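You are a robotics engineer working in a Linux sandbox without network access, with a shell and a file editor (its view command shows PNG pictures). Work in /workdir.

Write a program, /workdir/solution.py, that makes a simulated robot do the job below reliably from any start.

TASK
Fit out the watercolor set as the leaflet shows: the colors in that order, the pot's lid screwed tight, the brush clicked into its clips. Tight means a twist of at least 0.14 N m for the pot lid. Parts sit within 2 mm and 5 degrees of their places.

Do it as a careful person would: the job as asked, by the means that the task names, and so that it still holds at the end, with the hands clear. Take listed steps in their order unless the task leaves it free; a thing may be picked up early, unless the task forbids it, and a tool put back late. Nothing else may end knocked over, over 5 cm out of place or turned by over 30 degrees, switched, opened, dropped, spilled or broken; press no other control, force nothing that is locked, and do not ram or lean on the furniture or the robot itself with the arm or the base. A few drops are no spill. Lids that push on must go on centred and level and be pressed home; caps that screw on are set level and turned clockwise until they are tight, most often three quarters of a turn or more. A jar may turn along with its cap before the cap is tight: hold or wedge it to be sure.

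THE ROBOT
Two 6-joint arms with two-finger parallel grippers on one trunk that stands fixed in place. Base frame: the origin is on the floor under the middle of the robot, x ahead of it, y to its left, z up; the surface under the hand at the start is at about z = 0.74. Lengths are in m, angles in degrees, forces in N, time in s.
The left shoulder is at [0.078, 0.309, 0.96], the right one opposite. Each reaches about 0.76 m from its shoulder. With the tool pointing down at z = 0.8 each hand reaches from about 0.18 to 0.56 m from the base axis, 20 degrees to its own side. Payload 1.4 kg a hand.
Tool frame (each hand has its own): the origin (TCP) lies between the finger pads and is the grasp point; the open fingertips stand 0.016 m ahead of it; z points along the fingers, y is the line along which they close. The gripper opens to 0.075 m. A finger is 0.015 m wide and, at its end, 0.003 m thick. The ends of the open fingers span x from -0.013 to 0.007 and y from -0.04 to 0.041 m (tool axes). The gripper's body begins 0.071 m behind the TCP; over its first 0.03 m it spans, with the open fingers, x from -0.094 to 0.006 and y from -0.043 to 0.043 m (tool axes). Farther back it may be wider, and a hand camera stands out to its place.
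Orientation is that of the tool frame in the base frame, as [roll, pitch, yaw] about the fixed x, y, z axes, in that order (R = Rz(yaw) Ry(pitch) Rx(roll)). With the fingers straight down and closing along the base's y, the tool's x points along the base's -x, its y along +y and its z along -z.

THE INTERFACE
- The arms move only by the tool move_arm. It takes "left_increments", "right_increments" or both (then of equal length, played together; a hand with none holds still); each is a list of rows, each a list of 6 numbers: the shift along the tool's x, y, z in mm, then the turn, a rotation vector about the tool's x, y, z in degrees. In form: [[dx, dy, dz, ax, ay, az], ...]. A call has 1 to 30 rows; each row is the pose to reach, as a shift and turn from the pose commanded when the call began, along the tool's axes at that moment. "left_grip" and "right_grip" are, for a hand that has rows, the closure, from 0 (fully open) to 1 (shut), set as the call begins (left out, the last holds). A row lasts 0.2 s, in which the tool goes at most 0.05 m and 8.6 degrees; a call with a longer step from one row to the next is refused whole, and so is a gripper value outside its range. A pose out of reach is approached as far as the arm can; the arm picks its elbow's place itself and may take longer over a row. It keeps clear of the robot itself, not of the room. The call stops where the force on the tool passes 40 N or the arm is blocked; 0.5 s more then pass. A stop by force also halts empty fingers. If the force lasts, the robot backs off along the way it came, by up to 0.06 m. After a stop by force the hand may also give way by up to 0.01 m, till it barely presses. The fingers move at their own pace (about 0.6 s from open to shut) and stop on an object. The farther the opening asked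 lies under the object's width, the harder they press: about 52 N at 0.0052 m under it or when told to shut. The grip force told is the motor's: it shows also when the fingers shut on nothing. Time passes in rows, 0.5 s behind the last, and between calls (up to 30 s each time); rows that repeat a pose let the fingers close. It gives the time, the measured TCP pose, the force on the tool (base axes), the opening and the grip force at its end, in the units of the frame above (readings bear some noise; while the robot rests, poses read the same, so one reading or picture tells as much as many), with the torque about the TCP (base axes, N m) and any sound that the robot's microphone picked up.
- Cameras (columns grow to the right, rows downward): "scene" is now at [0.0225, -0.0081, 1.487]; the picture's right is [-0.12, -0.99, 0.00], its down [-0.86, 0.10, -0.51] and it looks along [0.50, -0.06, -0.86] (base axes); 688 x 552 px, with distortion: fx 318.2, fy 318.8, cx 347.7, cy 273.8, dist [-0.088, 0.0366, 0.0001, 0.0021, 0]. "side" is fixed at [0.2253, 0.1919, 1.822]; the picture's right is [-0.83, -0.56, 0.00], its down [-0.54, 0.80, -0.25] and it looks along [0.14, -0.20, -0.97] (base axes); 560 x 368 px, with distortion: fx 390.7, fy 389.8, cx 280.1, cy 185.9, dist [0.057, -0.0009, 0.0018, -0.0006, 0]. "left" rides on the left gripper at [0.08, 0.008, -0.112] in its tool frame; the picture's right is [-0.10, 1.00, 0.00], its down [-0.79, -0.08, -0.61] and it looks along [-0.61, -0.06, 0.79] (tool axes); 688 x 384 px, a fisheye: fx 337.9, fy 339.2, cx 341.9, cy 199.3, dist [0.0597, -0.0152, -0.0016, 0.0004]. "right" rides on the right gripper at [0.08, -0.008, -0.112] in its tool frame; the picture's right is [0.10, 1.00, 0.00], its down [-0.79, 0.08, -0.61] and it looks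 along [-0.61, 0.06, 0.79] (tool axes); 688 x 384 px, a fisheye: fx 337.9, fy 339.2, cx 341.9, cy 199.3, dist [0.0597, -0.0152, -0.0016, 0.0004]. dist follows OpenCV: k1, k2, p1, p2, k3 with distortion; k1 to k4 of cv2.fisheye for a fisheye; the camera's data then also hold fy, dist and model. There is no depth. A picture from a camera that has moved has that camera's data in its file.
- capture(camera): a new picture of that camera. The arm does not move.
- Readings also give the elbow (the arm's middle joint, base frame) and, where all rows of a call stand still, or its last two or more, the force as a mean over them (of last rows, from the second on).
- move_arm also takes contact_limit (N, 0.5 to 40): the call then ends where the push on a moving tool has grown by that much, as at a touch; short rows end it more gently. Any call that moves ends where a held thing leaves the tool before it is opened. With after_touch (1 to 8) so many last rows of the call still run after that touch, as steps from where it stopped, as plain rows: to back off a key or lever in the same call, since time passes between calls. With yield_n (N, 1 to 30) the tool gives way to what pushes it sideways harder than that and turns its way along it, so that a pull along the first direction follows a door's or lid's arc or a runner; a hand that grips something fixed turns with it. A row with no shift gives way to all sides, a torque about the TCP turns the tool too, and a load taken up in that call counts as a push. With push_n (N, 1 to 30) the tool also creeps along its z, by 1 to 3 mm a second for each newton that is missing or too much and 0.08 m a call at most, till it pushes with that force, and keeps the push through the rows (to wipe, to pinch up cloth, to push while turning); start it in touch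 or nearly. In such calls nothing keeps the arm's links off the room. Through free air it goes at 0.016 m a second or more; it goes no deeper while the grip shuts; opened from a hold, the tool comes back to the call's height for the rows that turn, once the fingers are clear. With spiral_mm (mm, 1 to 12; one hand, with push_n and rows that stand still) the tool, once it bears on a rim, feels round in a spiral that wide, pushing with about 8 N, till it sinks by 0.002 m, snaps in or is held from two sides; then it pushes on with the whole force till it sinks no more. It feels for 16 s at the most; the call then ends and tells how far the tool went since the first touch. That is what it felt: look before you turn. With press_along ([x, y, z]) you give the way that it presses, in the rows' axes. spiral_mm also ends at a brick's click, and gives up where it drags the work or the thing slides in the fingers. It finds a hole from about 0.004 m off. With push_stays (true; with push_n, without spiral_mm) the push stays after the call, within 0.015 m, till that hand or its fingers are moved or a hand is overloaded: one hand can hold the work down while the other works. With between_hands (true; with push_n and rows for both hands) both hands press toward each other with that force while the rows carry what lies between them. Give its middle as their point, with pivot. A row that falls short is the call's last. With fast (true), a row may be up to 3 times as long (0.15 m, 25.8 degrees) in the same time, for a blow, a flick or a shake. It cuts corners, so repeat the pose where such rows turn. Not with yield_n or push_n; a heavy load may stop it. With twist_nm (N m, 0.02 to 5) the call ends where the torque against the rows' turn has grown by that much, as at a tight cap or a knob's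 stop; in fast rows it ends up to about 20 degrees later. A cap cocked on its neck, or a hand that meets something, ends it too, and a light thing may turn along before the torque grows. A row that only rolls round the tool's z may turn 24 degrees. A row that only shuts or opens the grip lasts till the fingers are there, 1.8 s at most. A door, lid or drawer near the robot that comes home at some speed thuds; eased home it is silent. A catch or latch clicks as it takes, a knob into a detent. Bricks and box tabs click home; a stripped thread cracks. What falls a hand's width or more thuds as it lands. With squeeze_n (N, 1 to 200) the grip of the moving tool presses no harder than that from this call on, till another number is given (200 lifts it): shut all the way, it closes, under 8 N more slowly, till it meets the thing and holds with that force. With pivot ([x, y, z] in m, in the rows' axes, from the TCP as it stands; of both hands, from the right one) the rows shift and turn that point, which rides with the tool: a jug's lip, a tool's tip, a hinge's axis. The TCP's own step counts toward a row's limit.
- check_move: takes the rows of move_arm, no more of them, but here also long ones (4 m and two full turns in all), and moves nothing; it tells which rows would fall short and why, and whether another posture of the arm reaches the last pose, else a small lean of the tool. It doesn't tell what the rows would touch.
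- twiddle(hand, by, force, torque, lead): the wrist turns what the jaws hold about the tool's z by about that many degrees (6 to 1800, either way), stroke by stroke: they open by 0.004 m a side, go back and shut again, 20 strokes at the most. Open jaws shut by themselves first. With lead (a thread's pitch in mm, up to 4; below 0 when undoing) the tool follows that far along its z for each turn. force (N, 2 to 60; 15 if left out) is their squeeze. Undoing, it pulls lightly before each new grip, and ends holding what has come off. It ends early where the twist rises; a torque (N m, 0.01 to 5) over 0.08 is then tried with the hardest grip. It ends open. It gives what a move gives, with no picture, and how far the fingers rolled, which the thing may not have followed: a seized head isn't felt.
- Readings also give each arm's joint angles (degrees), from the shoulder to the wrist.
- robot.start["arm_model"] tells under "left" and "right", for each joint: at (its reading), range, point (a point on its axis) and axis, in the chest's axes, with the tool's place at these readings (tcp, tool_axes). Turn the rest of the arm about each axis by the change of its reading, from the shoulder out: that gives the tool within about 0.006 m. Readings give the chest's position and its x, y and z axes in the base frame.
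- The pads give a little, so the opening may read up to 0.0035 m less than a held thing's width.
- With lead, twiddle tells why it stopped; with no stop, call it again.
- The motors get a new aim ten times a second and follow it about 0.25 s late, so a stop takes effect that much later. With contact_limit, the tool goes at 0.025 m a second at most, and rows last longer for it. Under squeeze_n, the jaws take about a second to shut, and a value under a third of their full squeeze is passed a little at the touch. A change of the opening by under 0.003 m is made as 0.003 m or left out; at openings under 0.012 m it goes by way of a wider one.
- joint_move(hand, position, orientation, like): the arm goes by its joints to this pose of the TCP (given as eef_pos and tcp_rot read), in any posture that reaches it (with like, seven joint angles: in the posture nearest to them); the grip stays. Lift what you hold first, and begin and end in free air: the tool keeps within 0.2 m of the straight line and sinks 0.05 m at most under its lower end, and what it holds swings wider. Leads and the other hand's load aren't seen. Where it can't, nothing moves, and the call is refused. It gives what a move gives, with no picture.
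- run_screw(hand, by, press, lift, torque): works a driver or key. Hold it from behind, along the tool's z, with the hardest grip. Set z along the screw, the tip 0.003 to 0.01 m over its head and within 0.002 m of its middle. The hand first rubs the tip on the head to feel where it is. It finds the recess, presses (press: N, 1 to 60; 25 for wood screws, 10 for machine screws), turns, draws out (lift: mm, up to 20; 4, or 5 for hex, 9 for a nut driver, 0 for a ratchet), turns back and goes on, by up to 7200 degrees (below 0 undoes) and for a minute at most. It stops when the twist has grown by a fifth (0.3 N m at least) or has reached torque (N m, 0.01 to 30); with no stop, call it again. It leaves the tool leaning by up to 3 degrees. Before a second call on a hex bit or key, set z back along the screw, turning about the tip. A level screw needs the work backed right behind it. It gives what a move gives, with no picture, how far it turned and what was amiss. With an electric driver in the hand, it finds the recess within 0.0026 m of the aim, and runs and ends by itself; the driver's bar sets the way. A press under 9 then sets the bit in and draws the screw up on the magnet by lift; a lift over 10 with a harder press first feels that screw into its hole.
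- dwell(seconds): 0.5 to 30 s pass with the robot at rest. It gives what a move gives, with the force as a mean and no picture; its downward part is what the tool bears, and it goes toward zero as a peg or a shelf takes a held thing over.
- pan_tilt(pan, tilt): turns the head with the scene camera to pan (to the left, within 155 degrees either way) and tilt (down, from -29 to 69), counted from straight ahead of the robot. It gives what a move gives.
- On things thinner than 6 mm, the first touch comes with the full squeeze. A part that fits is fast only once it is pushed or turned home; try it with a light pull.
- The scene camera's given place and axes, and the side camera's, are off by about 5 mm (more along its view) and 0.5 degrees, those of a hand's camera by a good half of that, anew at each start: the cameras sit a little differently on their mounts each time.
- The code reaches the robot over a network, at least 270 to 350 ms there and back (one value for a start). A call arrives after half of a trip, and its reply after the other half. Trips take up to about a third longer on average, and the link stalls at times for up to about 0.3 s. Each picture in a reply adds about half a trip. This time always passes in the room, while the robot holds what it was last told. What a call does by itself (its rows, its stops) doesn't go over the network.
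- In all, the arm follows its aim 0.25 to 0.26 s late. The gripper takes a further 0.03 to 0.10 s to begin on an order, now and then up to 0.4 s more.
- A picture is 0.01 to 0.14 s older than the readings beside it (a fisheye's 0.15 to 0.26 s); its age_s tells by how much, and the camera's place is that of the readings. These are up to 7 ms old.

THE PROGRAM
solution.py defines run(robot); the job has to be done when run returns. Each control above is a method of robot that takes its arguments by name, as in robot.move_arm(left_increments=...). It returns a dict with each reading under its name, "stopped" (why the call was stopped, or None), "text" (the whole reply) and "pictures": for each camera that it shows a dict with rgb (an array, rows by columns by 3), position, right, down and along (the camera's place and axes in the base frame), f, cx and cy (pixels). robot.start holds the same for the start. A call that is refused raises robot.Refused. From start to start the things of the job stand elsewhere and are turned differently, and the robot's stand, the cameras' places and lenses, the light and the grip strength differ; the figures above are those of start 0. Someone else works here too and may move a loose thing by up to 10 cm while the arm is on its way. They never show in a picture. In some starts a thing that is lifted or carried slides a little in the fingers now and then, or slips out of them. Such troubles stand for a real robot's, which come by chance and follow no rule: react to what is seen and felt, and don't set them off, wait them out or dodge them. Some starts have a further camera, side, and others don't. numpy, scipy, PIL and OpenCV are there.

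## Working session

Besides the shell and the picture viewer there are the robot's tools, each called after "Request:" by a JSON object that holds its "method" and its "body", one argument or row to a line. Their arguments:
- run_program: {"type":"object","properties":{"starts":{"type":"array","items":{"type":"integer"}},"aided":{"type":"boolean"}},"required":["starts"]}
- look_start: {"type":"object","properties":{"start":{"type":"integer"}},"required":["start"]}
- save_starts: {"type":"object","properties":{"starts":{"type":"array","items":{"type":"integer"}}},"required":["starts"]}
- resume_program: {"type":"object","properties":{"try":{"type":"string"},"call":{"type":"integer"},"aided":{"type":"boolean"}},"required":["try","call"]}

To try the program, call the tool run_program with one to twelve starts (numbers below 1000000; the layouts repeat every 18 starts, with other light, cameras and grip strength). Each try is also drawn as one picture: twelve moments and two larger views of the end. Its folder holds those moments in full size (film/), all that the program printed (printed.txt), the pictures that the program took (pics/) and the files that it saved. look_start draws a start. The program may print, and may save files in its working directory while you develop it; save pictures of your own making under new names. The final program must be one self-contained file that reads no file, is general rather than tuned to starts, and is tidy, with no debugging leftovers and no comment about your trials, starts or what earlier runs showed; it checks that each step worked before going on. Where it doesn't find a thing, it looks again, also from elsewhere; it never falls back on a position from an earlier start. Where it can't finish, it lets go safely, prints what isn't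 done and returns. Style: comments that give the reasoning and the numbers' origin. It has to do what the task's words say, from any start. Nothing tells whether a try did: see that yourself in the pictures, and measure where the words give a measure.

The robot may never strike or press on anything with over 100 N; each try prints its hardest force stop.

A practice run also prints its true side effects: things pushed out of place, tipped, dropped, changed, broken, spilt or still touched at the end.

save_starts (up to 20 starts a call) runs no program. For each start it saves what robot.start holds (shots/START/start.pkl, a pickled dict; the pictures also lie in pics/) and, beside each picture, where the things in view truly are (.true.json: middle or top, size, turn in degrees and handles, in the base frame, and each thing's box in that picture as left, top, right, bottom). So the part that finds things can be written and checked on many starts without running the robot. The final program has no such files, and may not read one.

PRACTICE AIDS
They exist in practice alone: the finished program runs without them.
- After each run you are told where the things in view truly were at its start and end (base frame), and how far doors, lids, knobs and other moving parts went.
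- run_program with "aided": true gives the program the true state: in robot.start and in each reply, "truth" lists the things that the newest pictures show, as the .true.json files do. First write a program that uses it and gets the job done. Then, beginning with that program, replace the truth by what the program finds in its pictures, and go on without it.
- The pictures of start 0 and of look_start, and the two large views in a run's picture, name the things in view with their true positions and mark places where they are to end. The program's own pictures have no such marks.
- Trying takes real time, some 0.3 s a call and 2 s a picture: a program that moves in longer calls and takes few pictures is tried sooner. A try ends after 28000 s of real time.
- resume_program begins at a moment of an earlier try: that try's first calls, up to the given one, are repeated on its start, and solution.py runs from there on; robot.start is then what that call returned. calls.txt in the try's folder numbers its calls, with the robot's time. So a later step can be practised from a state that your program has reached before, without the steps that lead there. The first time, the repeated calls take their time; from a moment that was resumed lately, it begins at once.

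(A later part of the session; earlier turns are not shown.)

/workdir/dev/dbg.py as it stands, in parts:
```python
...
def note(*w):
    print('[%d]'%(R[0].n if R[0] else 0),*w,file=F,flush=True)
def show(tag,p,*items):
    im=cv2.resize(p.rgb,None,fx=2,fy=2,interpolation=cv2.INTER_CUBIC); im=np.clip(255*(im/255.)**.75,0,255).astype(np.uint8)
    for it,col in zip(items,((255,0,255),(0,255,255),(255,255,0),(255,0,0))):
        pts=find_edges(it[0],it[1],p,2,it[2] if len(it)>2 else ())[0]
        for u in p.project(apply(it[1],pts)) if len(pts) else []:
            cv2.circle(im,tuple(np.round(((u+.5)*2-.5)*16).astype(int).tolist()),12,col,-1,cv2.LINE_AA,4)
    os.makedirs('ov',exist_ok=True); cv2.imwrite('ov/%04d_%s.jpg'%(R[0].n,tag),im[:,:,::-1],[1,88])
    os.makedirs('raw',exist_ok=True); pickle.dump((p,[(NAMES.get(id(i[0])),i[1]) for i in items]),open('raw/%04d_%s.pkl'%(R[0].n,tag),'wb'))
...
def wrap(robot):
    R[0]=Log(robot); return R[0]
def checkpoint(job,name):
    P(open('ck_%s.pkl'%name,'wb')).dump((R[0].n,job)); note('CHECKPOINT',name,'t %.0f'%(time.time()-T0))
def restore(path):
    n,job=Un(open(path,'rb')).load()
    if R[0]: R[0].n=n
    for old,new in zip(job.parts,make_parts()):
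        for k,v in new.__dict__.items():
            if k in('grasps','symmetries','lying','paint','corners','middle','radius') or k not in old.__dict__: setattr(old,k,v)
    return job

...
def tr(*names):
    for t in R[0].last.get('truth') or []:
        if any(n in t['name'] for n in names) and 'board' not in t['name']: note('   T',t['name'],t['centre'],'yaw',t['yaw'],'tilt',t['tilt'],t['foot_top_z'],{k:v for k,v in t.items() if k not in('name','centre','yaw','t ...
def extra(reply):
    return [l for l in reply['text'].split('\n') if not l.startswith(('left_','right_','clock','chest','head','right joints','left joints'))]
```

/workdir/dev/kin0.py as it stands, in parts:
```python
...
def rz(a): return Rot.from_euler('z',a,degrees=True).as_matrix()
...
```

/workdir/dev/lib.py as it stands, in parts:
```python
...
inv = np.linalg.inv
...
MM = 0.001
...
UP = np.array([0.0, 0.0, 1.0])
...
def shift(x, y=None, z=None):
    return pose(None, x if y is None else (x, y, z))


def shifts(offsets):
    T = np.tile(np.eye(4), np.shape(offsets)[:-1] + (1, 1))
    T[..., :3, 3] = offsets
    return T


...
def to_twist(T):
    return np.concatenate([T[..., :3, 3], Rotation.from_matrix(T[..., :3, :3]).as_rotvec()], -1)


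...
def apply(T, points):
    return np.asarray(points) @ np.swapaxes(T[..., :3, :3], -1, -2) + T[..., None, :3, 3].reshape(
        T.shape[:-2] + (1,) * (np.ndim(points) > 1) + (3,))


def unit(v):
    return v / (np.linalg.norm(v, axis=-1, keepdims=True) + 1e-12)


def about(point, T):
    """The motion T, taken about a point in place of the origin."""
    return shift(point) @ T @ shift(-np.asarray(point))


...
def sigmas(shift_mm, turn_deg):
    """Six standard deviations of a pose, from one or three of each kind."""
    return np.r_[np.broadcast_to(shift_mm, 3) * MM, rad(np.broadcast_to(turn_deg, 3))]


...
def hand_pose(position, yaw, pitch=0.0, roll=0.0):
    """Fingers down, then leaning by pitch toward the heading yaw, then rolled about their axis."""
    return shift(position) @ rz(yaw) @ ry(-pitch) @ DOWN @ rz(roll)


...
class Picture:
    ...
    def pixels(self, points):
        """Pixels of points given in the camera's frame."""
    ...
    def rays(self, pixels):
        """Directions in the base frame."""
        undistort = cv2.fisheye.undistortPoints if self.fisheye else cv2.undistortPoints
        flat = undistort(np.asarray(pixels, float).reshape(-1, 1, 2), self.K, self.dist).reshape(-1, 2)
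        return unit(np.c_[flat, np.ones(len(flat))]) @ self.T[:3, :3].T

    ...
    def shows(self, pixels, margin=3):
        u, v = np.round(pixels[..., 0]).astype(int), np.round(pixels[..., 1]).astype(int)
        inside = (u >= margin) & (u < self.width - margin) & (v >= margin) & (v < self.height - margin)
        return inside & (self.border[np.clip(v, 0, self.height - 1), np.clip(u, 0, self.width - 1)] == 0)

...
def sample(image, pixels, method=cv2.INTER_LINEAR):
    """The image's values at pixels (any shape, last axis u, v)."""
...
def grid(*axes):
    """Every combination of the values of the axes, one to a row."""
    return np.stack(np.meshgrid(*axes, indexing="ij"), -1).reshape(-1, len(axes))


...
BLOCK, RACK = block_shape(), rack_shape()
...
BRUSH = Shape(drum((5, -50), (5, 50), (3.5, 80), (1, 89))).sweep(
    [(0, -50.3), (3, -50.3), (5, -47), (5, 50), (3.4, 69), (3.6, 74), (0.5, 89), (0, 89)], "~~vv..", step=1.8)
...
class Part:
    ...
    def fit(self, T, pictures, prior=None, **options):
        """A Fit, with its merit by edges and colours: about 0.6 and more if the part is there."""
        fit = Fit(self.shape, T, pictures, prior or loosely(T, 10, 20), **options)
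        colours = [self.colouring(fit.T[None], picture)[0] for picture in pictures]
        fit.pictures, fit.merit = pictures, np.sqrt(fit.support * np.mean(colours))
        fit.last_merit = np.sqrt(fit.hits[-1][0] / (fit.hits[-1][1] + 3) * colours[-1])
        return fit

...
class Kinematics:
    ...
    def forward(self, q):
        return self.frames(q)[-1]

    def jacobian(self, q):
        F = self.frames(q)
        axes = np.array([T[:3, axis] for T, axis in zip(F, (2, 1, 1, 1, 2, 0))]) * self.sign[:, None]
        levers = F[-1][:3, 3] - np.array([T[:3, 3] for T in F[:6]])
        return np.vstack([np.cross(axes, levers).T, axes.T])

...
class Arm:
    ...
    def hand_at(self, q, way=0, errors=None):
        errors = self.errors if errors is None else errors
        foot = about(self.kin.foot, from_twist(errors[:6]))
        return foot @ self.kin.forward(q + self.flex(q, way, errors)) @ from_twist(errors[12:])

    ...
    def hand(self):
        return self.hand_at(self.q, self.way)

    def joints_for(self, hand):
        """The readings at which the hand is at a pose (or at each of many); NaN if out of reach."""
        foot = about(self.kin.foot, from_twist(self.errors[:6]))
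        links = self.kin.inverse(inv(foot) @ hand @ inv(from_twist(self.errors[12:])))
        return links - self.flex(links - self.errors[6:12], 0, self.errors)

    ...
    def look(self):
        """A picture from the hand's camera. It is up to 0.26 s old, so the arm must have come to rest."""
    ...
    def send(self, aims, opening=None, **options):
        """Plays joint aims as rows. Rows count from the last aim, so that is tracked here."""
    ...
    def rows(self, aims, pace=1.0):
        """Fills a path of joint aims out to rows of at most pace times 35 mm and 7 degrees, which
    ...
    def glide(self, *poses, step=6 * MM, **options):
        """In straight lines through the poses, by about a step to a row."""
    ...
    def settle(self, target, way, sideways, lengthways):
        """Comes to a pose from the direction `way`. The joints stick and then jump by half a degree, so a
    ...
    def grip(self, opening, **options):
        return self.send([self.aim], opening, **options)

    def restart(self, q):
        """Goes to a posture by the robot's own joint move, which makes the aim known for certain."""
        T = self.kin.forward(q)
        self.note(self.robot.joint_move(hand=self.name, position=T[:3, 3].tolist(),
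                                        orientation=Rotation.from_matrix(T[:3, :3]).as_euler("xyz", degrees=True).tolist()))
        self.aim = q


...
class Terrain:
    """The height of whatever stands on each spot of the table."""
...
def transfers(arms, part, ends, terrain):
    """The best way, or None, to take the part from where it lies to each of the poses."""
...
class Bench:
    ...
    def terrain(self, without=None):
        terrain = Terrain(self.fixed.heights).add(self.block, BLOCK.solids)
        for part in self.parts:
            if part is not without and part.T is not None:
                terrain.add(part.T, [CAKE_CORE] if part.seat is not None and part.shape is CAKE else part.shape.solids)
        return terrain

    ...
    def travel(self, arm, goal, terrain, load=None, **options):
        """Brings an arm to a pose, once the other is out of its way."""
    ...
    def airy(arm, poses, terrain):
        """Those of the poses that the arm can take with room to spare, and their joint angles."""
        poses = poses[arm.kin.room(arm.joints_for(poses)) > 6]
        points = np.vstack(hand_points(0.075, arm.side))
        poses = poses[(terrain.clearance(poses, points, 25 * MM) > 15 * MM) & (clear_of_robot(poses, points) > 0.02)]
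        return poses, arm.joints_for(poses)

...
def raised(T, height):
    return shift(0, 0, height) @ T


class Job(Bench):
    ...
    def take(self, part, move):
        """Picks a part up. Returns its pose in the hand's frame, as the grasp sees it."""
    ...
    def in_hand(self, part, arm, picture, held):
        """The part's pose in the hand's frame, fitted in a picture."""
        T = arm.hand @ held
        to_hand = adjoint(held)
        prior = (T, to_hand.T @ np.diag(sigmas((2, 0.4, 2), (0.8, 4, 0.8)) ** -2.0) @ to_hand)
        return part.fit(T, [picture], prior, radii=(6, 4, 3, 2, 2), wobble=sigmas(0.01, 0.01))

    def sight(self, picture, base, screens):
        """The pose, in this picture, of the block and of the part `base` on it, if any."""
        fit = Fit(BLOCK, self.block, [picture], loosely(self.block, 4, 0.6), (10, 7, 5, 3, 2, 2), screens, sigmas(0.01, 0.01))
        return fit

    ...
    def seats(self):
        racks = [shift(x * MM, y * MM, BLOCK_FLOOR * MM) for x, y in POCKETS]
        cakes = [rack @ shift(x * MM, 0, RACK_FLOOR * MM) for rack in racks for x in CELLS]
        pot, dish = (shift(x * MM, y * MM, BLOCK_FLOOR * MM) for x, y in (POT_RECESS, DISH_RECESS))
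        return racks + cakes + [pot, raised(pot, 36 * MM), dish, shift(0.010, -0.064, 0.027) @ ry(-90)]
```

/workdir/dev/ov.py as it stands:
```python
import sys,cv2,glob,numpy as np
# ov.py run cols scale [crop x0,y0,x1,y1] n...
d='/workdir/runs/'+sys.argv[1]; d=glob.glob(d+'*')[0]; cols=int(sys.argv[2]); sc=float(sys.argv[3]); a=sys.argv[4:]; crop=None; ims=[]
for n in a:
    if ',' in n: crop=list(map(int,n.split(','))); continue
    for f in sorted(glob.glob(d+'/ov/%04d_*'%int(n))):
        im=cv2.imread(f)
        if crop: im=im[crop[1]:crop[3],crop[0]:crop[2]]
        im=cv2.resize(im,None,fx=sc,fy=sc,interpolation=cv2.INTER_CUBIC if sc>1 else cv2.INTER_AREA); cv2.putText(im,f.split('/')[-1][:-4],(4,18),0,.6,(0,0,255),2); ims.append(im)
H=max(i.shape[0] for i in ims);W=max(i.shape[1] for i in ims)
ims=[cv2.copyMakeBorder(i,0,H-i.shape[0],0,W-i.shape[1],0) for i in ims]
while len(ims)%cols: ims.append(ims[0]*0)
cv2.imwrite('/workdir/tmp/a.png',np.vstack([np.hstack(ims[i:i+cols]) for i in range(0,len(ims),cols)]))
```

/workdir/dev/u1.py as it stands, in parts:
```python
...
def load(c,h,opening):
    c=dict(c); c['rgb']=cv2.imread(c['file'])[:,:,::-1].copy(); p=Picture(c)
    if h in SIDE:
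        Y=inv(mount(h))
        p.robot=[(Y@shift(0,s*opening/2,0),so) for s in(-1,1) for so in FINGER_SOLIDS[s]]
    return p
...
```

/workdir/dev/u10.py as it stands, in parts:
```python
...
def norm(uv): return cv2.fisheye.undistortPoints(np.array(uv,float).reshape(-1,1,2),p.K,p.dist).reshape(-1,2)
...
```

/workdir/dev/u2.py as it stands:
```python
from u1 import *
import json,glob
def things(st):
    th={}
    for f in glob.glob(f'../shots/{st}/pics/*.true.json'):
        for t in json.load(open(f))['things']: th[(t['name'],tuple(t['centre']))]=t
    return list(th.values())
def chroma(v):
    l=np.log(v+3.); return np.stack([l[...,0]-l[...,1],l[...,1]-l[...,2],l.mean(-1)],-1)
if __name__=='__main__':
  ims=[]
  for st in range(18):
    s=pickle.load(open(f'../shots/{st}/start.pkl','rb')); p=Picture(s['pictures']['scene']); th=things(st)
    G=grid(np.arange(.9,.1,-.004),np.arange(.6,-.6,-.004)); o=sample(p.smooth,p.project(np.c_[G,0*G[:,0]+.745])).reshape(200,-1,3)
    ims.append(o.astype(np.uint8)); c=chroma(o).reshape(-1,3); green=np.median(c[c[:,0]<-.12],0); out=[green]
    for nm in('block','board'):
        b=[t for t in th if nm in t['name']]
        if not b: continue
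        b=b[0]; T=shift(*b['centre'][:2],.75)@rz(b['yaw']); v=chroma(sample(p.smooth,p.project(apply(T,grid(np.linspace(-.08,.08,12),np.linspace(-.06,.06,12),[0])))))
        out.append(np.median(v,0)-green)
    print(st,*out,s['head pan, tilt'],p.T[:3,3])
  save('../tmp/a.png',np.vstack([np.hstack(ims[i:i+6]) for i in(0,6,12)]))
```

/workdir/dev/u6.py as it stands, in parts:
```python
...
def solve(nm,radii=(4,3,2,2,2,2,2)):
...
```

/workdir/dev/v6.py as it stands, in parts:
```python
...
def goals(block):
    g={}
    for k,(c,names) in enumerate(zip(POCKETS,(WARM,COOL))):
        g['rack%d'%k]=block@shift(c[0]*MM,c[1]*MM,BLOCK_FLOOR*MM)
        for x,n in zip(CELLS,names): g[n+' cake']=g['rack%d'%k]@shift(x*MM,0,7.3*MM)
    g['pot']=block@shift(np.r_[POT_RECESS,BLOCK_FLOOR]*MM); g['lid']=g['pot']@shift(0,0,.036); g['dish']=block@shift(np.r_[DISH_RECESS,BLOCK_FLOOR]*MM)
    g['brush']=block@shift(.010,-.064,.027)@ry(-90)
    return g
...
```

```bash
cd /workdir && cut -c1-200 runs/016_start8/notes.txt
```

```text
[280] turned 49 trail 1.0 [-2.98 -0.28 -7.7 ] [-2.9  -1.8  23.5   0.04  0.01  0.02] pot 71.0 rel 93.0 [0.788, 0.802] 
[282] turned 33 trail 0.5 [-2.43 -0.26 -7.73] [-2.7  -2.9  23.8   0.07 -0.06  0.04] pot 70.0 rel 77.0 [0.788, 0.802] 
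[284] turned 17 trail 0.4 [-1.77 -0.39 -7.8 ] [-1.6  -0.6  22.2   0.02 -0.15  0.03] pot 69.0 rel 62.0 [0.788, 0.802] 
[286] turned 1 trail 0.6 [-1.32 -0.24 -7.75] [-1.6  -1.7  22.1   0.03 -0.18  0.07] pot 60.0 rel 56.0 [0.788, 0.802] 
[288] turned -15 trail 0.6 [-1.83 -1.34 -8.43] [-0.3   0.4  21.    0.08 -0.17  0.06] pot 44.0 rel 56.0 [0.788, 0.802] 
[292] CHECKPOINT k7 t 438
[295] turned 49 trail 1.6 [-3.89 -1.44 -8.77] [-1.6  -1.2  23.1   0.01  0.02  0.12] pot 29.0 rel 55.0 [0.788, 0.801] 
[297] turned 33 trail 1.2 [-2.45 -1.12 -7.92] [-1.2  -1.2  23.5  -0.08 -0.04  0.09] pot 13.0 rel 55.0 [0.788, 0.801] 
[299] turned 17 trail 0.9 [-2.39 -0.86 -7.91] [-1.6  -1.5  23.3  -0.07 -0.07  0.09] pot -3.0 rel 55.0 [0.788, 0.801] 
[301] turned 1 trail 0.5 [-2.01 -1.31 -7.51] [-1.4  -1.   22.4  -0.04 -0.06  0.08] pot -20.0 rel 56.0 [0.788, 0.801] 
[303] turned -15 trail 1.0 [-1.48 -1.34 -7.54] [-0.9  -1.5  22.4  -0.02 -0.08  0.11] pot -35.0 rel 55.0 [0.788, 0.801] 
[307] CHECKPOINT k8 t 511
[310] turned 49 trail 1.5 [-3.5  -0.18 -7.73] [-2.6  -2.5  22.9   0.07 -0.09  0.06] pot -50.0 rel 55.0 [0.788, 0.801] 
[312] turned 33 trail 1.2 [-3.04 -0.14 -7.63] [-2.6  -1.9  23.    0.07 -0.1   0.08] pot -65.0 rel 54.0 [0.788, 0.802] 
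[314] turned 17 trail 0.8 [-2.05  0.23 -7.  ] [-1.8  -1.8  23.    0.1  -0.26  0.08] pot -81.0 rel 54.0 [0.788, 0.802] 
[316] turned 1 trail 0.5 [-2.    0.46 -7.64] [-1.4  -1.8  23.9   0.06 -0.21  0.1 ] pot -98.0 rel 55.0 [0.788, 0.802] 
[318] turned -15 trail 0.8 [-1.8  -0.17 -7.06] [-0.5  -0.5  21.    0.01 -0.24  0.1 ] pot -113.0 rel 54.0 [0.788, 0.802] 
[322] CHECKPOINT k9 t 587
[325] turned 49 trail 1.4 [-3.27 -1.15 -8.06] [-2.9  -1.3  23.9  -0.08 -0.06  0.09] pot -129.0 rel 54.0 [0.788, 0.801] 
[327] turned 33 trail 1.5 [-2.26 -1.21 -8.02] [-2.   -1.6  23.7  -0.11 -0.07  0.05] pot -145.0 rel 55.0 [0.788, 0.801] 
[329] turned 17 trail 1.3 [-2.29 -0.95 -8.  ] [-1.6  -1.7  23.2  -0.09 -0.07  0.05] pot -161.0 rel 54.0 [0.788, 0.801] 
[331] turned 1 trail 0.7 [-1.71 -1.4  -7.71] [-1.1  -1.   22.8  -0.06 -0.04  0.07] pot -177.0 rel 54.0 [0.788, 0.801] 
[333] turned -15 trail 1.0 [-1.49 -1.77 -7.43] [-1.7  -1.3  22.3  -0.07 -0.03  0.1 ] pot 167.0 rel 54.0 [0.788, 0.802] 
[337] CHECKPOINT k10 t 666
[340]    T water pot [0.468, -0.083, 0.776] yaw 167.0 tilt 0 [0.753, 0.799] 
[340]    T pot lid [0.468, -0.083, 0.795] yaw -139.0 tilt 0 [0.789, 0.802] 
```

```bash
cd /workdir && cat > solution.py <<'E'
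import sys; sys.path.insert(0,'/workdir/dev')
from dbg import *
def run(robot):
    np.set_printoptions(precision=2)
    r=wrap(robot); job=restore('/workdir/runs/012_start8/ck_a.pkl'); arm=job.arms[1]
    top=arm.hand; H=raised(top,-.0115); c=job.block@job.seats()[11]; c=c[:3,3]
    job=restore('/workdir/runs/016_start8/ck_k10.pkl'); arm=job.arms[1]
    K=np.array([80,80,80,20,10,10.])
    def aims(angles,F,at):
        q=arm.joints_for(about(c,rz(np.array(angles,float)))@raised(H,-.005)); out=[]
        for x in q:
            lever=np.r_[c[:2],.755]+at-arm.kin.forward(x)[:3,3]*[0,0,1]-np.r_[arm.hand_at(x)[:2,3],0]
            out.append(x+arm.kin.jacobian(x).T@np.r_[F,np.cross(lever,F)]/K)
        return np.array(out)
    d=unit(np.r_[job.block[:2,3]-c[:2],0])
    for F,at in (((0,0,-3),0*d),((0,0,-33),0*d),((0,0,-33)+6*d,0*d),((0,0,-33),.014*d),((0,0,-33)+10*d,0*d),((0,0,-31)+14*d,0*d),((0,0,-33)+10*d,.012*d)):
        F=np.array(F,float); arm.send(arm.rows(aims([65],F,at),.5)); Ws=[];trail=[]
        for a in range(57,0,-8):
            arm.send(aims([a+4,a,a],F,at)); Ws.append(np.r_[arm.reply[arm.name+'_force'],arm.reply[arm.name+'_ft_torque']]); trail.append(to_twist(arm.hand@inv(about(c,rz(a))@H))[5]*57.3)
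        Ws=np.array(Ws); pic=arm.look(); t={t['name']:t for t in R[0].last['truth']}; p,l,b=t['water pot'],t['pot lid'],t['paint set block']
        note(F,at*1e3,'W',Ws.mean(0),'tz',Ws[:,5],'trail %.2f'%np.mean(trail),'pot',p['yaw'],p['tilt'],'rel',(l['yaw']-p['yaw'])%360,b['centre'],b['yaw'],extra(arm.reply) or '')
        arm.send(arm.rows(aims([a],0*F,at),.5)); arm.grip(.055)
        arm.glide(*[about(c,rz(x))@raised(H,-.004) for x in np.arange(5,66,5)]); arm.grip(0,squeeze_n=50)
    checkpoint(job,'e')
    arm.grip(.06); arm.glide(raised(arm.hand,.04))
E
```

```text
(no output)
```

Request:
{"method": "resume_program", "body": {
  "try": "016_start8",
  "call": 337,
  "aided": true
}}

```text
start 8: the program ran to its end; ended at 836 s after 100 calls; force stops 0; side effects: none; picture: runs/017_start8/film.png
truly, at the start (base frame, m): paint set block middle [0.432, -0.013, 0.755], turned -97.0 degrees; pan rack middle [0.44, 0.253, 0.754], turned -90.0 degrees; pan rack middle [0.566, -0.163, 0.746], turned -1.0 degrees; watercolor cake middle [0.392, 0.227, 0.755], turned -175.0 degrees; watercolor cake middle [0.623, 0.168, 0.747], turned 50.0 degrees; watercolor cake middle [0.366, 0.279, 0.755], turned -87.0 degrees; watercolor cake middle [0.229, 0.232, 0.747], turned 68.0 degrees; watercolor cake middle [0.235, -0.108, 0.747], turned -132.0 degrees; watercolor cake middle [0.292, -0.014, 0.747], turned -108.0 degrees; watercolor cake middle [0.393, 0.359, 0.755], turned 6.0 degrees; watercolor cake middle [0.307, 0.237, 0.755], turned -176.0 degrees; water pot middle [0.579, -0.265, 0.763], turned -91.0 degrees; mixing dish middle [0.351, -0.242, 0.757], turned -143.0 degrees; pot lid middle [0.532, -0.393, 0.746], turned -3.0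 degrees; travel brush middle [0.3, -0.273, 0.761], turned -87.0 degrees; pan board middle [0.4, 0.253, 0.744], turned -90.0 degrees
truly, at the end (base frame, m): paint set block middle [0.432, -0.011, 0.755], turned -97.0 degrees; pan rack middle [0.42, 0.028, 0.759], turned -97.0 degrees; pan rack middle [0.483, 0.022, 0.762], turned 83.0 degrees; watercolor cake middle [0.485, 0.058, 0.773], turned -99.0 degrees; watercolor cake middle [0.623, 0.168, 0.747], turned 50.0 degrees; watercolor cake middle [0.471, -0.014, 0.775], turned 173.0 degrees; watercolor cake middle [0.473, -0.052, 0.767], turned -92.0 degrees; watercolor cake middle [0.424, 0.065, 0.768], turned 83.0 degrees; watercolor cake middle [0.263, 0.072, 0.747], turned -109.0 degrees; watercolor cake middle [0.393, 0.359, 0.755], turned 6.0 degrees; watercolor cake middle [0.307, 0.237, 0.755], turned -176.0 degrees; water pot middle [0.467, -0.082, 0.776], turned 90.0 degrees; mixing dish middle [0.404, -0.074, 0.762], turned 14.0 degrees; pot lid middle [0.467, -0.082, 0.795], turned 131.0 degrees; travel brush middle [0.3, -0.273, 0.761], turned -87.0 degrees; brush and pot board middle [0.375, -0.279, 0.751], turned -87.0 degrees
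```

```bash
cd /workdir && cut -c1-250 runs/017_start8/notes.txt; cd dev; cat > w2.py <<'E'
from v6 import *
for st in range(18):
    th=things(st); b=[t for t in th if 'block' in t['name']][0]; B=shift(*b['centre'][:2],.74)@rz(b['yaw']); p=goals(B)['pot'][:2,3]
    print(st,np.round(b['centre'][:2],2),b['yaw'],np.round(p,2),'L %.3f R %.3f'%(np.linalg.norm(p-(.06,.3)),np.linalg.norm(p-(.06,-.3))))
E
python w2.py
```

```text
[347] [ 0.  0. -3.] [-0.  0.  0.] W [-3.64 -2.8   2.4   0.03 -0.04  0.05] tz [0.05 0.04 0.04 0.07 0.07 0.03 0.06 0.05] trail 0.22 pot 103.0 1 rel 54.0 [0.432, -0.013, 0.755] -97.0 
[361] [  0.   0. -33.] [-0.  0.  0.] W [-1.56 -1.54 29.29 -0.04 -0.2   0.11] tz [0.13 0.11 0.18 0.11 0.09 0.04 0.11 0.08] trail 1.38 pot 43.0 1 rel 50.0 [0.432, -0.013, 0.755] -97.0 
[375] [ -2.67   5.37 -33.  ] [-0.  0.  0.] W [-0.12 -7.74 29.41 -0.16 -0.39  0.13] tz [0.16 0.15 0.17 0.08 0.14 0.1  0.12 0.14] trail 1.38 pot -14.0 1 rel 42.0 [0.432, -0.012, 0.755] -97.0 
[389] [  0.   0. -33.] [-6.24 12.53  0.  ] W [-2.31 -1.01 28.92  0.09 -0.06  0.1 ] tz [0.14 0.11 0.12 0.1  0.11 0.09 0.06 0.09] trail 1.68 pot -77.0 0 rel 42.0 [0.432, -0.012, 0.755] -97.0 
[403] [ -4.45   8.95 -33.  ] [-0.  0.  0.] W [  2.79 -10.25  29.5   -0.45  -0.3    0.1 ] tz [0.08 0.07 0.13 0.11 0.09 0.12 0.15 0.08] trail 1.69 pot -141.0 1 rel 41.0 [0.432, -0.012, 0.755] -97.0 
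[417] [ -6.24  12.53 -31.  ] [-0.  0.  0.] W [  5.42 -13.35  27.79  -0.55  -0.26   0.14] tz [0.12 0.17 0.04 0.16 0.09 0.24 0.18 0.14] trail 1.82 pot 154.0 3 rel 41.0 [0.432, -0.011, 0.755] -97.0 
[431] [ -4.45   8.95 -33.  ] [-5.35 10.74  0.  ] W [ 2.08 -9.   29.55 -0.36 -0.27  0.14] tz [0.14 0.16 0.09 0.15 0.15 0.13 0.13 0.16] trail 2.34 pot 90.0 0 rel 41.0 [0.432, -0.011, 0.755] -97.0 
[435] CHECKPOINT e t 696
0 [ 0.46 -0.13] 179.0 [ 0.4  -0.17] L 0.579 R 0.361
1 [ 0.58 -0.11] -93.0 [ 0.62 -0.18] L 0.735 R 0.569
2 [ 0.53 -0.1 ] -90.0 [ 0.57 -0.16] L 0.690 R 0.532
3 [ 0.46 -0.05] 102.0 [0.4 0. ] L 0.454 R 0.460
4 [ 0.4  -0.08] 83.0 [ 0.37 -0.01] L 0.441 R 0.421
5 [ 0.45 -0.01] -176.0 [ 0.39 -0.06] L 0.482 R 0.407
6 [ 0.52 -0.05] -6.0 [ 0.59 -0.02] L 0.614 R 0.598
7 [ 0.54 -0.11] -96.0 [ 0.57 -0.18] L 0.700 R 0.527
8 [ 0.43 -0.01] -97.0 [ 0.47 -0.08] L 0.560 R 0.461
9 [ 0.56 -0.01] -175.0 [ 0.49 -0.06] L 0.561 R 0.497
10 [ 0.55 -0.01] -97.0 [ 0.59 -0.08] L 0.651 R 0.574
11 [ 0.37 -0.01] -78.0 [ 0.43 -0.06] L 0.515 R 0.437
12 [ 0.51 -0.08] 9.0 [ 0.57 -0.03] L 0.602 R 0.576
13 [0.57 0.02] -90.0 [ 0.62 -0.05] L 0.659 R 0.611
14 [ 0.45 -0.06] -85.0 [ 0.5  -0.12] L 0.606 R 0.473
15 [ 0.47 -0.11] -91.0 [ 0.51 -0.17] L 0.655 R 0.470
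16 [ 0.5  -0.16] -88.0 [ 0.55 -0.23] L 0.717 R 0.492
17 [ 0.41 -0.1 ] 15.0 [ 0.46 -0.04] L 0.527 R 0.477
```

```bash
cd /workdir
ls runs/017_start8 runs/017_start8/film | head -40; python -c "
from PIL import Image
im=Image.open('/workdir/runs/017_start8/film.png'); print(im.size)"; ls pics pics/* | head -20
```

```text
runs/017_start8:
calls.txt
ck_e.pkl
film
film.png
log.pkl
notes.txt
pics
printed.txt
solution.py

runs/017_start8/film:
00_563s.png
01_593s.png
02_593s.png
03_625s.png
04_660s.png
05_695s.png
06_695s.png
07_733s.png
08_771s.png
09_812s.png
10_812s.png
11_836s.png
(1280, 1000)
pics:ls: cannot access 'pics/*': No such file or directory
```

View /workdir/runs/017_start8/film.png

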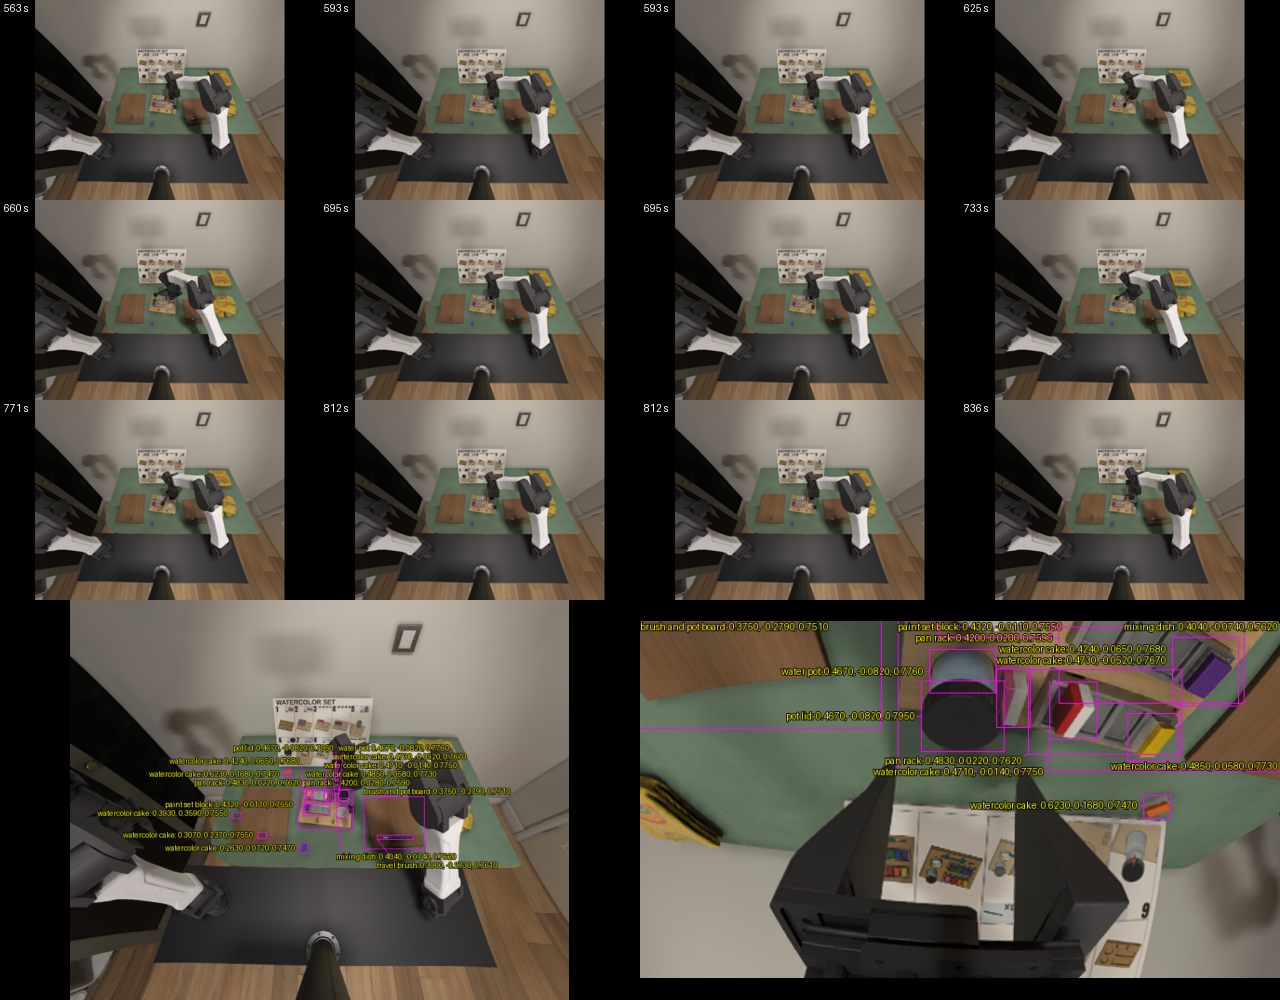

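```bash
cd /workdir && ls runs/011_start3/pics | head -40 | tr '\n' ' '; ls tmp | head -50 | tr '\n' ' '
```

```text
000_left.json 000_left.png 000_right.json 000_right.png 000_scene.json 000_scene.png 000_side.json 000_side.png 005_scene.json 005_scene.png 009_left.json 009_left.png 012_left.json 012_left.png 014_left.json 014_left.png 017_left.json 017_left.png 019_left.json 019_left.png 022_left.json 022_left.png 024_left.json 024_left.png 027_left.json 027_left.png 029_left.json 029_left.png 033_left.json 033_left.png 036_left.json 036_left.png 038_left.json 038_left.png 041_left.json 041_left.png 043_left.json 043_left.png 050_right.json 050_right.png D.pkl D2.pkl D3.pkl K.pkl T10.npy T13.npy T16.npy T19.npy T4.npy T7.npy a.png b.png c.png m0.png m1.png m2.png mont.py o1 o2 tab.py 
```

```bash
cd /workdir/dev && cat > w3.py <<'E'
import os; os.chdir('/tmp')
from dbg import *
np.set_printoptions(precision=3)
A=np.zeros((3,3));b=np.zeros(3)
for f,px in (('0186_take',(627,271)),('0190_hover',(513,252))):
    p,_=pickle.load(open('/workdir/runs/012_start8/raw/%s.pkl'%f,'rb')); d=p.rays(np.array([px]))[0]; M=np.eye(3)-np.outer(d,d); A+=M; b+=M@p.T[:3,3]
X=np.linalg.solve(A,b); print(X)
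job=restore('/workdir/runs/017_start8/ck_e.pkl')
i,j=np.nonzero(job.fixed.heights>1.0); print(Terrain.XS[i].min(),Terrain.YS[j].min(),Terrain.YS[j].max())
for y in (-.15,-.1,0,.1): print(y,Terrain.XS[np.flatnonzero(job.fixed.heights[:,int((y+.8)/.002)]>1)[:1]])
E
PYTHONPATH=. python w3.py
```

```text
Traceback (most recent call last):
  File "/workdir/dev/w3.py", line 2, in <module>
    from dbg import *
  File "/workdir/dev/dbg.py", line 2, in <module>
    import lib, pickle, cv2, numpy as np, time, copyreg, os
  File "/workdir/dev/lib.py", line 4, in <module>
    import cv2
ModuleNotFoundError: No module named 'cv2'
```

```bash
cd /workdir/dev && python w3.py
```

```text
[ 0.706 -0.162  0.8  ]
0.672 -0.25199999999999956 0.2540000000000009
-0.15 [0.674]
-0.1 [0.674]
0 [0.672]
0.1 [0.674]
```

```bash
cd /workdir && tail -2 runs/017_start8/calls.txt && cat > solution.py <<'E'
import sys; sys.path.insert(0,'/workdir/dev')
from dbg import *
def run(robot):
    r=wrap(robot); job=restore('/workdir/runs/017_start8/ck_e.pkl'); arm=job.arms[1]; r.n=437
    arm.note(robot.start); arm.restart(arm.q)
    job.parts[11].T=job.block@job.seats()[11]; job.parts[11].seat=job.seats()[11]
    for i in (5,4): job.parts[i].T=shift(.472,-.016-.038*(i==5),.77); job.parts[i].seat=np.eye(4)
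    ter=job.terrain(); X=np.array([.706,-.162,.8])
    x,y,z,yaw,pitch=grid(np.arange(.5,.66,.02),np.arange(-.34,-.1,.02),(.77,.79,.81),np.arange(-120,121,15),(-20,-10,0,10,20,30,40)).T
    poses,q=job.airy(arm,shifts(np.c_[x,y,z])@hand_pose((0,0,0),yaw,pitch),ter)
    pic=arm.look(); C=poses@arm.lens; sq=X+np.array([(0,a,b) for a in(-.03,.03) for b in(-.03,.03)])
    px=pic.pixels(apply(inv(C),sq)); ok=(pic.shows(px,10)&(sample(pic.open_view,px)>.5)).all(1)
    u,v=px[:,3]-px[:,0],px[:,2]-px[:,1]; area=np.abs(u[:,0]*v[:,1]-u[:,1]*v[:,0])*ok
    for k in range(4):
        i=area.argmax(); note('view',area[i]**.5,C[i,:3,3]*1e3); area[np.linalg.norm(C[:,:3,3]-C[i,:3,3],axis=1)<.02]=0
        job.travel(arm,poses[i],ter,opening=.075); show('leaf',arm.look())
    checkpoint(job,'leaf')
    part=job.parts[13]; seat=job.seats()[13]
    note('brush',part.T)
    move=transfers(job.arms,part,(job.block@seat)[None],job.terrain(part))[0]
    note(move.arm.name,move.cost)
    held=job.take(part,move); arm=move.arm
    spin=inv(job.block@seat)@move.end
    job.travel(arm,job.block@raised(seat,.025)@spin@inv(held),job.terrain(),apply(held,part.corners))
    pic=arm.look(); fit=job.in_hand(part,arm,pic,held); now=inv(arm.hand)@fit.T
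    screens=job.screens()+[(fit.T,s) for s in part.shape.solids]
    block=job.sight(pic,None,screens)
    note('hover',fit.merit,fit.support,to_twist(now@inv(held))/sigmas(1,1),block.support); tr('brush')
    show('hover',pic,(BRUSH,fit.T),(BLOCK,block.T,screens))
    S=block.T@seat; H=S@spin@inv(now)
    arm.settle(raised(H,.010),UP,1*MM,2*MM); job.H=H
    checkpoint(job,'a')
    K=np.array([80,80,80,20,10,10.])
    def st(tag):
        pic=arm.look(); t={t['name']:t for t in R[0].last['truth']}['travel brush']; b={t['name']:t for t in R[0].last['truth']}['paint set block']; B=shift(*b['centre'][:2],.74)@rz(b['yaw'])
        note(tag,(arm.hand-H)[:3,3]*1e3,arm.reply[arm.name+'_force'],arm.opening,extra(arm.reply),apply(inv(B),np.array(t['centre']))*1e3,t['tilt'],t['yaw']-b['yaw'],t['foot_top_z']); show(tag,pic)
    st('over'); arm.glide(raised(H,0),step=2*MM); st('down'); q=arm.joints_for(H)
    for F in (4,8,12,16,20,25,30):
        arm.send(arm.rows([q+arm.kin.jacobian(q).T@np.r_[0,0,-F,0,0,0]/K],.3)); st('press%d'%F)
    arm.send(arm.rows([q],.4)); st('relax'); arm.grip(.024); st('open'); arm.glide(raised(arm.hand,.04)); st('end')
E
```

```text
436 833.9 s move_arm
437 836.2 s move_arm
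```

Request:
{"method": "resume_program", "body": {
  "try": "017_start8",
  "call": 437,
  "aided": true
}}

```text
start 8: the program ran to its end; ended at 898 s after 43 calls; force stops 0; side effects: none; picture: runs/018_start8/film.png
truly, at the start (base frame, m): paint set block middle [0.432, -0.013, 0.755], turned -97.0 degrees; pan rack middle [0.44, 0.253, 0.754], turned -90.0 degrees; pan rack middle [0.566, -0.163, 0.746], turned -1.0 degrees; watercolor cake middle [0.392, 0.227, 0.755], turned -175.0 degrees; watercolor cake middle [0.623, 0.168, 0.747], turned 50.0 degrees; watercolor cake middle [0.366, 0.279, 0.755], turned -87.0 degrees; watercolor cake middle [0.229, 0.232, 0.747], turned 68.0 degrees; watercolor cake middle [0.235, -0.108, 0.747], turned -132.0 degrees; watercolor cake middle [0.292, -0.014, 0.747], turned -108.0 degrees; watercolor cake middle [0.393, 0.359, 0.755], turned 6.0 degrees; watercolor cake middle [0.307, 0.237, 0.755], turned -176.0 degrees; water pot middle [0.579, -0.265, 0.763], turned -91.0 degrees; mixing dish middle [0.351, -0.242, 0.757], turned -143.0 degrees; pot lid middle [0.532, -0.393, 0.746], turned -3.0 degrees; travel brush middle [0.3, -0.273, 0.761], turned -87.0 degrees; pan board middle [0.4, 0.253, 0.744], turned -90.0 degrees
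truly, at the end (base frame, m): paint set block middle [0.431, -0.011, 0.755], turned -97.0 degrees; pan rack middle [0.42, 0.028, 0.759], turned -97.0 degrees; pan rack middle [0.483, 0.021, 0.762], turned 83.0 degrees; watercolor cake middle [0.485, 0.058, 0.773], turned -99.0 degrees; watercolor cake middle [0.623, 0.168, 0.747], turned 50.0 degrees; watercolor cake middle [0.471, -0.014, 0.775], turned 173.0 degrees; watercolor cake middle [0.473, -0.052, 0.767], turned -92.0 degrees; watercolor cake middle [0.424, 0.065, 0.768], turned 83.0 degrees; watercolor cake middle [0.263, 0.072, 0.747], turned -109.0 degrees; watercolor cake middle [0.393, 0.359, 0.755], turned 6.0 degrees; watercolor cake middle [0.307, 0.237, 0.755], turned -176.0 degrees; water pot middle [0.467, -0.082, 0.776], turned 90.0 degrees; mixing dish middle [0.404, -0.074, 0.762], turned 14.0 degrees; pot lid middle [0.467, -0.082, 0.795], turned 131.0 degrees; travel brush middle [0.369, 0.006, 0.769], turned -96.0 degrees; pan board middle [0.4, 0.253, 0.744], turned -90.0 degrees
```

```bash
cd /workdir && cut -c1-250 runs/018_start8/notes.txt; ls runs/018_start8/ov
```

```text
[439] view 154.31596835161918 [ 592.6 -183.2  923.9]
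[441] view 153.34802177477548 [540.2 -80.  847.8]
[443] view 153.2122008705492 [543.3 -91.5 868.9]
[445] view 152.82259954326727 [538.1 -72.1 825. ]
[447] CHECKPOINT leaf t 442
[447] brush [[-1.  -0.  -0.   0.3]
 [-0.  -0.   1.  -0.3]
 [-0.   1.  -0.   0.8]
 [ 0.   0.   0.   1. ]]
[447] right 0.02461323706493023
[450] take brush right w 10 merit 0.70 0.65 [ -1.    1.3  -0.2   1.3  -0.  -13.5] foot 753.6
[451] settle [-1.6 -0.2 -2. ]
[452] settle [-1.2  0.3 -0.3]
[452] at grasp [-0.3  1.3 -0.1 -0.3  0.4 -0.5]
[453] closed 9.0 32.9 [-0.5  0.4  0.2 -0.1  0.3 -0.5]
[455] hover 0.5535581989034237 0.812063817131486 [-0.2  0.2  2.  -0.2 -3.1  0.7] 0.8079792096327231
[455]    T travel brush [0.371, 0.004, 0.799] yaw -97.0 tilt 9 [0.791, 0.806] 
[456] settle [1.4 1.1 1.4]
[457] settle [ 0.4 -0.4 -0.8]
[457] CHECKPOINT a t 477
[458] over [ 0.4 -0.4  9.2] [-0.5, -1.4, 0.7] 0.009 [] [ -8.1 -65.5  39. ] 9 1.0 [0.771, 0.787]
[460] down [-0.3  0.2  0.4] [-0.3, -1.1, 1.8] 0.009 [] [ -8.2 -64.5  30. ] 9 1.0 [0.763, 0.778]
[462] press4 [-0.8 -0.2 -0.7] [-3.4, -2.9, 3.3] 0.009 [] [ -8.2 -64.5  29. ] 9 1.0 [0.762, 0.777]
[464] press8 [-0.6  0.2 -2. ] [-0.4, 0.5, 5.8] 0.009 [] [ -8.2 -64.5  29. ] 9 1.0 [0.763, 0.775]
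[466] press12 [-0.8  0.3 -2.5] [1.5, 1.6, 9.7] 0.009 [] [ -8.2 -64.5  29. ] 9 1.0 [0.763, 0.775]
[468] press16 [-1.   0.1 -3.6] [-1.8, -0.7, 13.3] 0.009 [] [ -8.2 -64.5  29. ] 9 1.0 [0.763, 0.775]
[470] press20 [-1.1  0.1 -4.3] [1.6, 0.5, 16.7] 0.009 [] [ -8.2 -64.5  29. ] 11 1.0 [0.763, 0.775]
[472] press25 [-1.7 -0.  -8.7] [2.6, 1.8, 21.0] 0.009 ['heard: snap'] [ -8.2 -64.5  29. ] 11 1.0 [0.763, 0.775]
[474] press30 [ -2.9  -1.2 -10.2] [1.7, 1.1, 24.4] 0.009 [] [ -8.2 -64.5  29. ] 11 1.0 [0.763, 0.775]
[476] relax [-0.2  0.5 -4.5] [-1.2, 0.0, -0.9] 0.009 [] [ -9.3 -63.6  29. ] 11 1.0 [0.763, 0.775]
[478] open [-0.1  0.6 -4.5] [-0.5, -0.5, -0.3] 0.0238 [] [ -9.3 -63.6  29. ] 11 1.0 [0.763, 0.775]
[480] end [ 0.3  1.5 35.3] [0.2, 0.3, -1.6] 0.0238 [] [ -9.3 -63.6  29. ] 11 1.0 [0.763, 0.775]
0441_leaf.jpg
0443_leaf.jpg
0445_leaf.jpg
0447_leaf.jpg
0450_take.jpg
0455_hover.jpg
0458_over.jpg
0460_down.jpg
0462_press4.jpg
0464_press8.jpg
0466_press12.jpg
0468_press16.jpg
0470_press20.jpg
0472_press25.jpg
0474_press30.jpg
0476_relax.jpg
0478_open.jpg
0480_end.jpg
```

```bash
cd /workdir && python dev/ov.py 018 2 0.55 441 443 455 470 472 480
```

```text
(no output)
```

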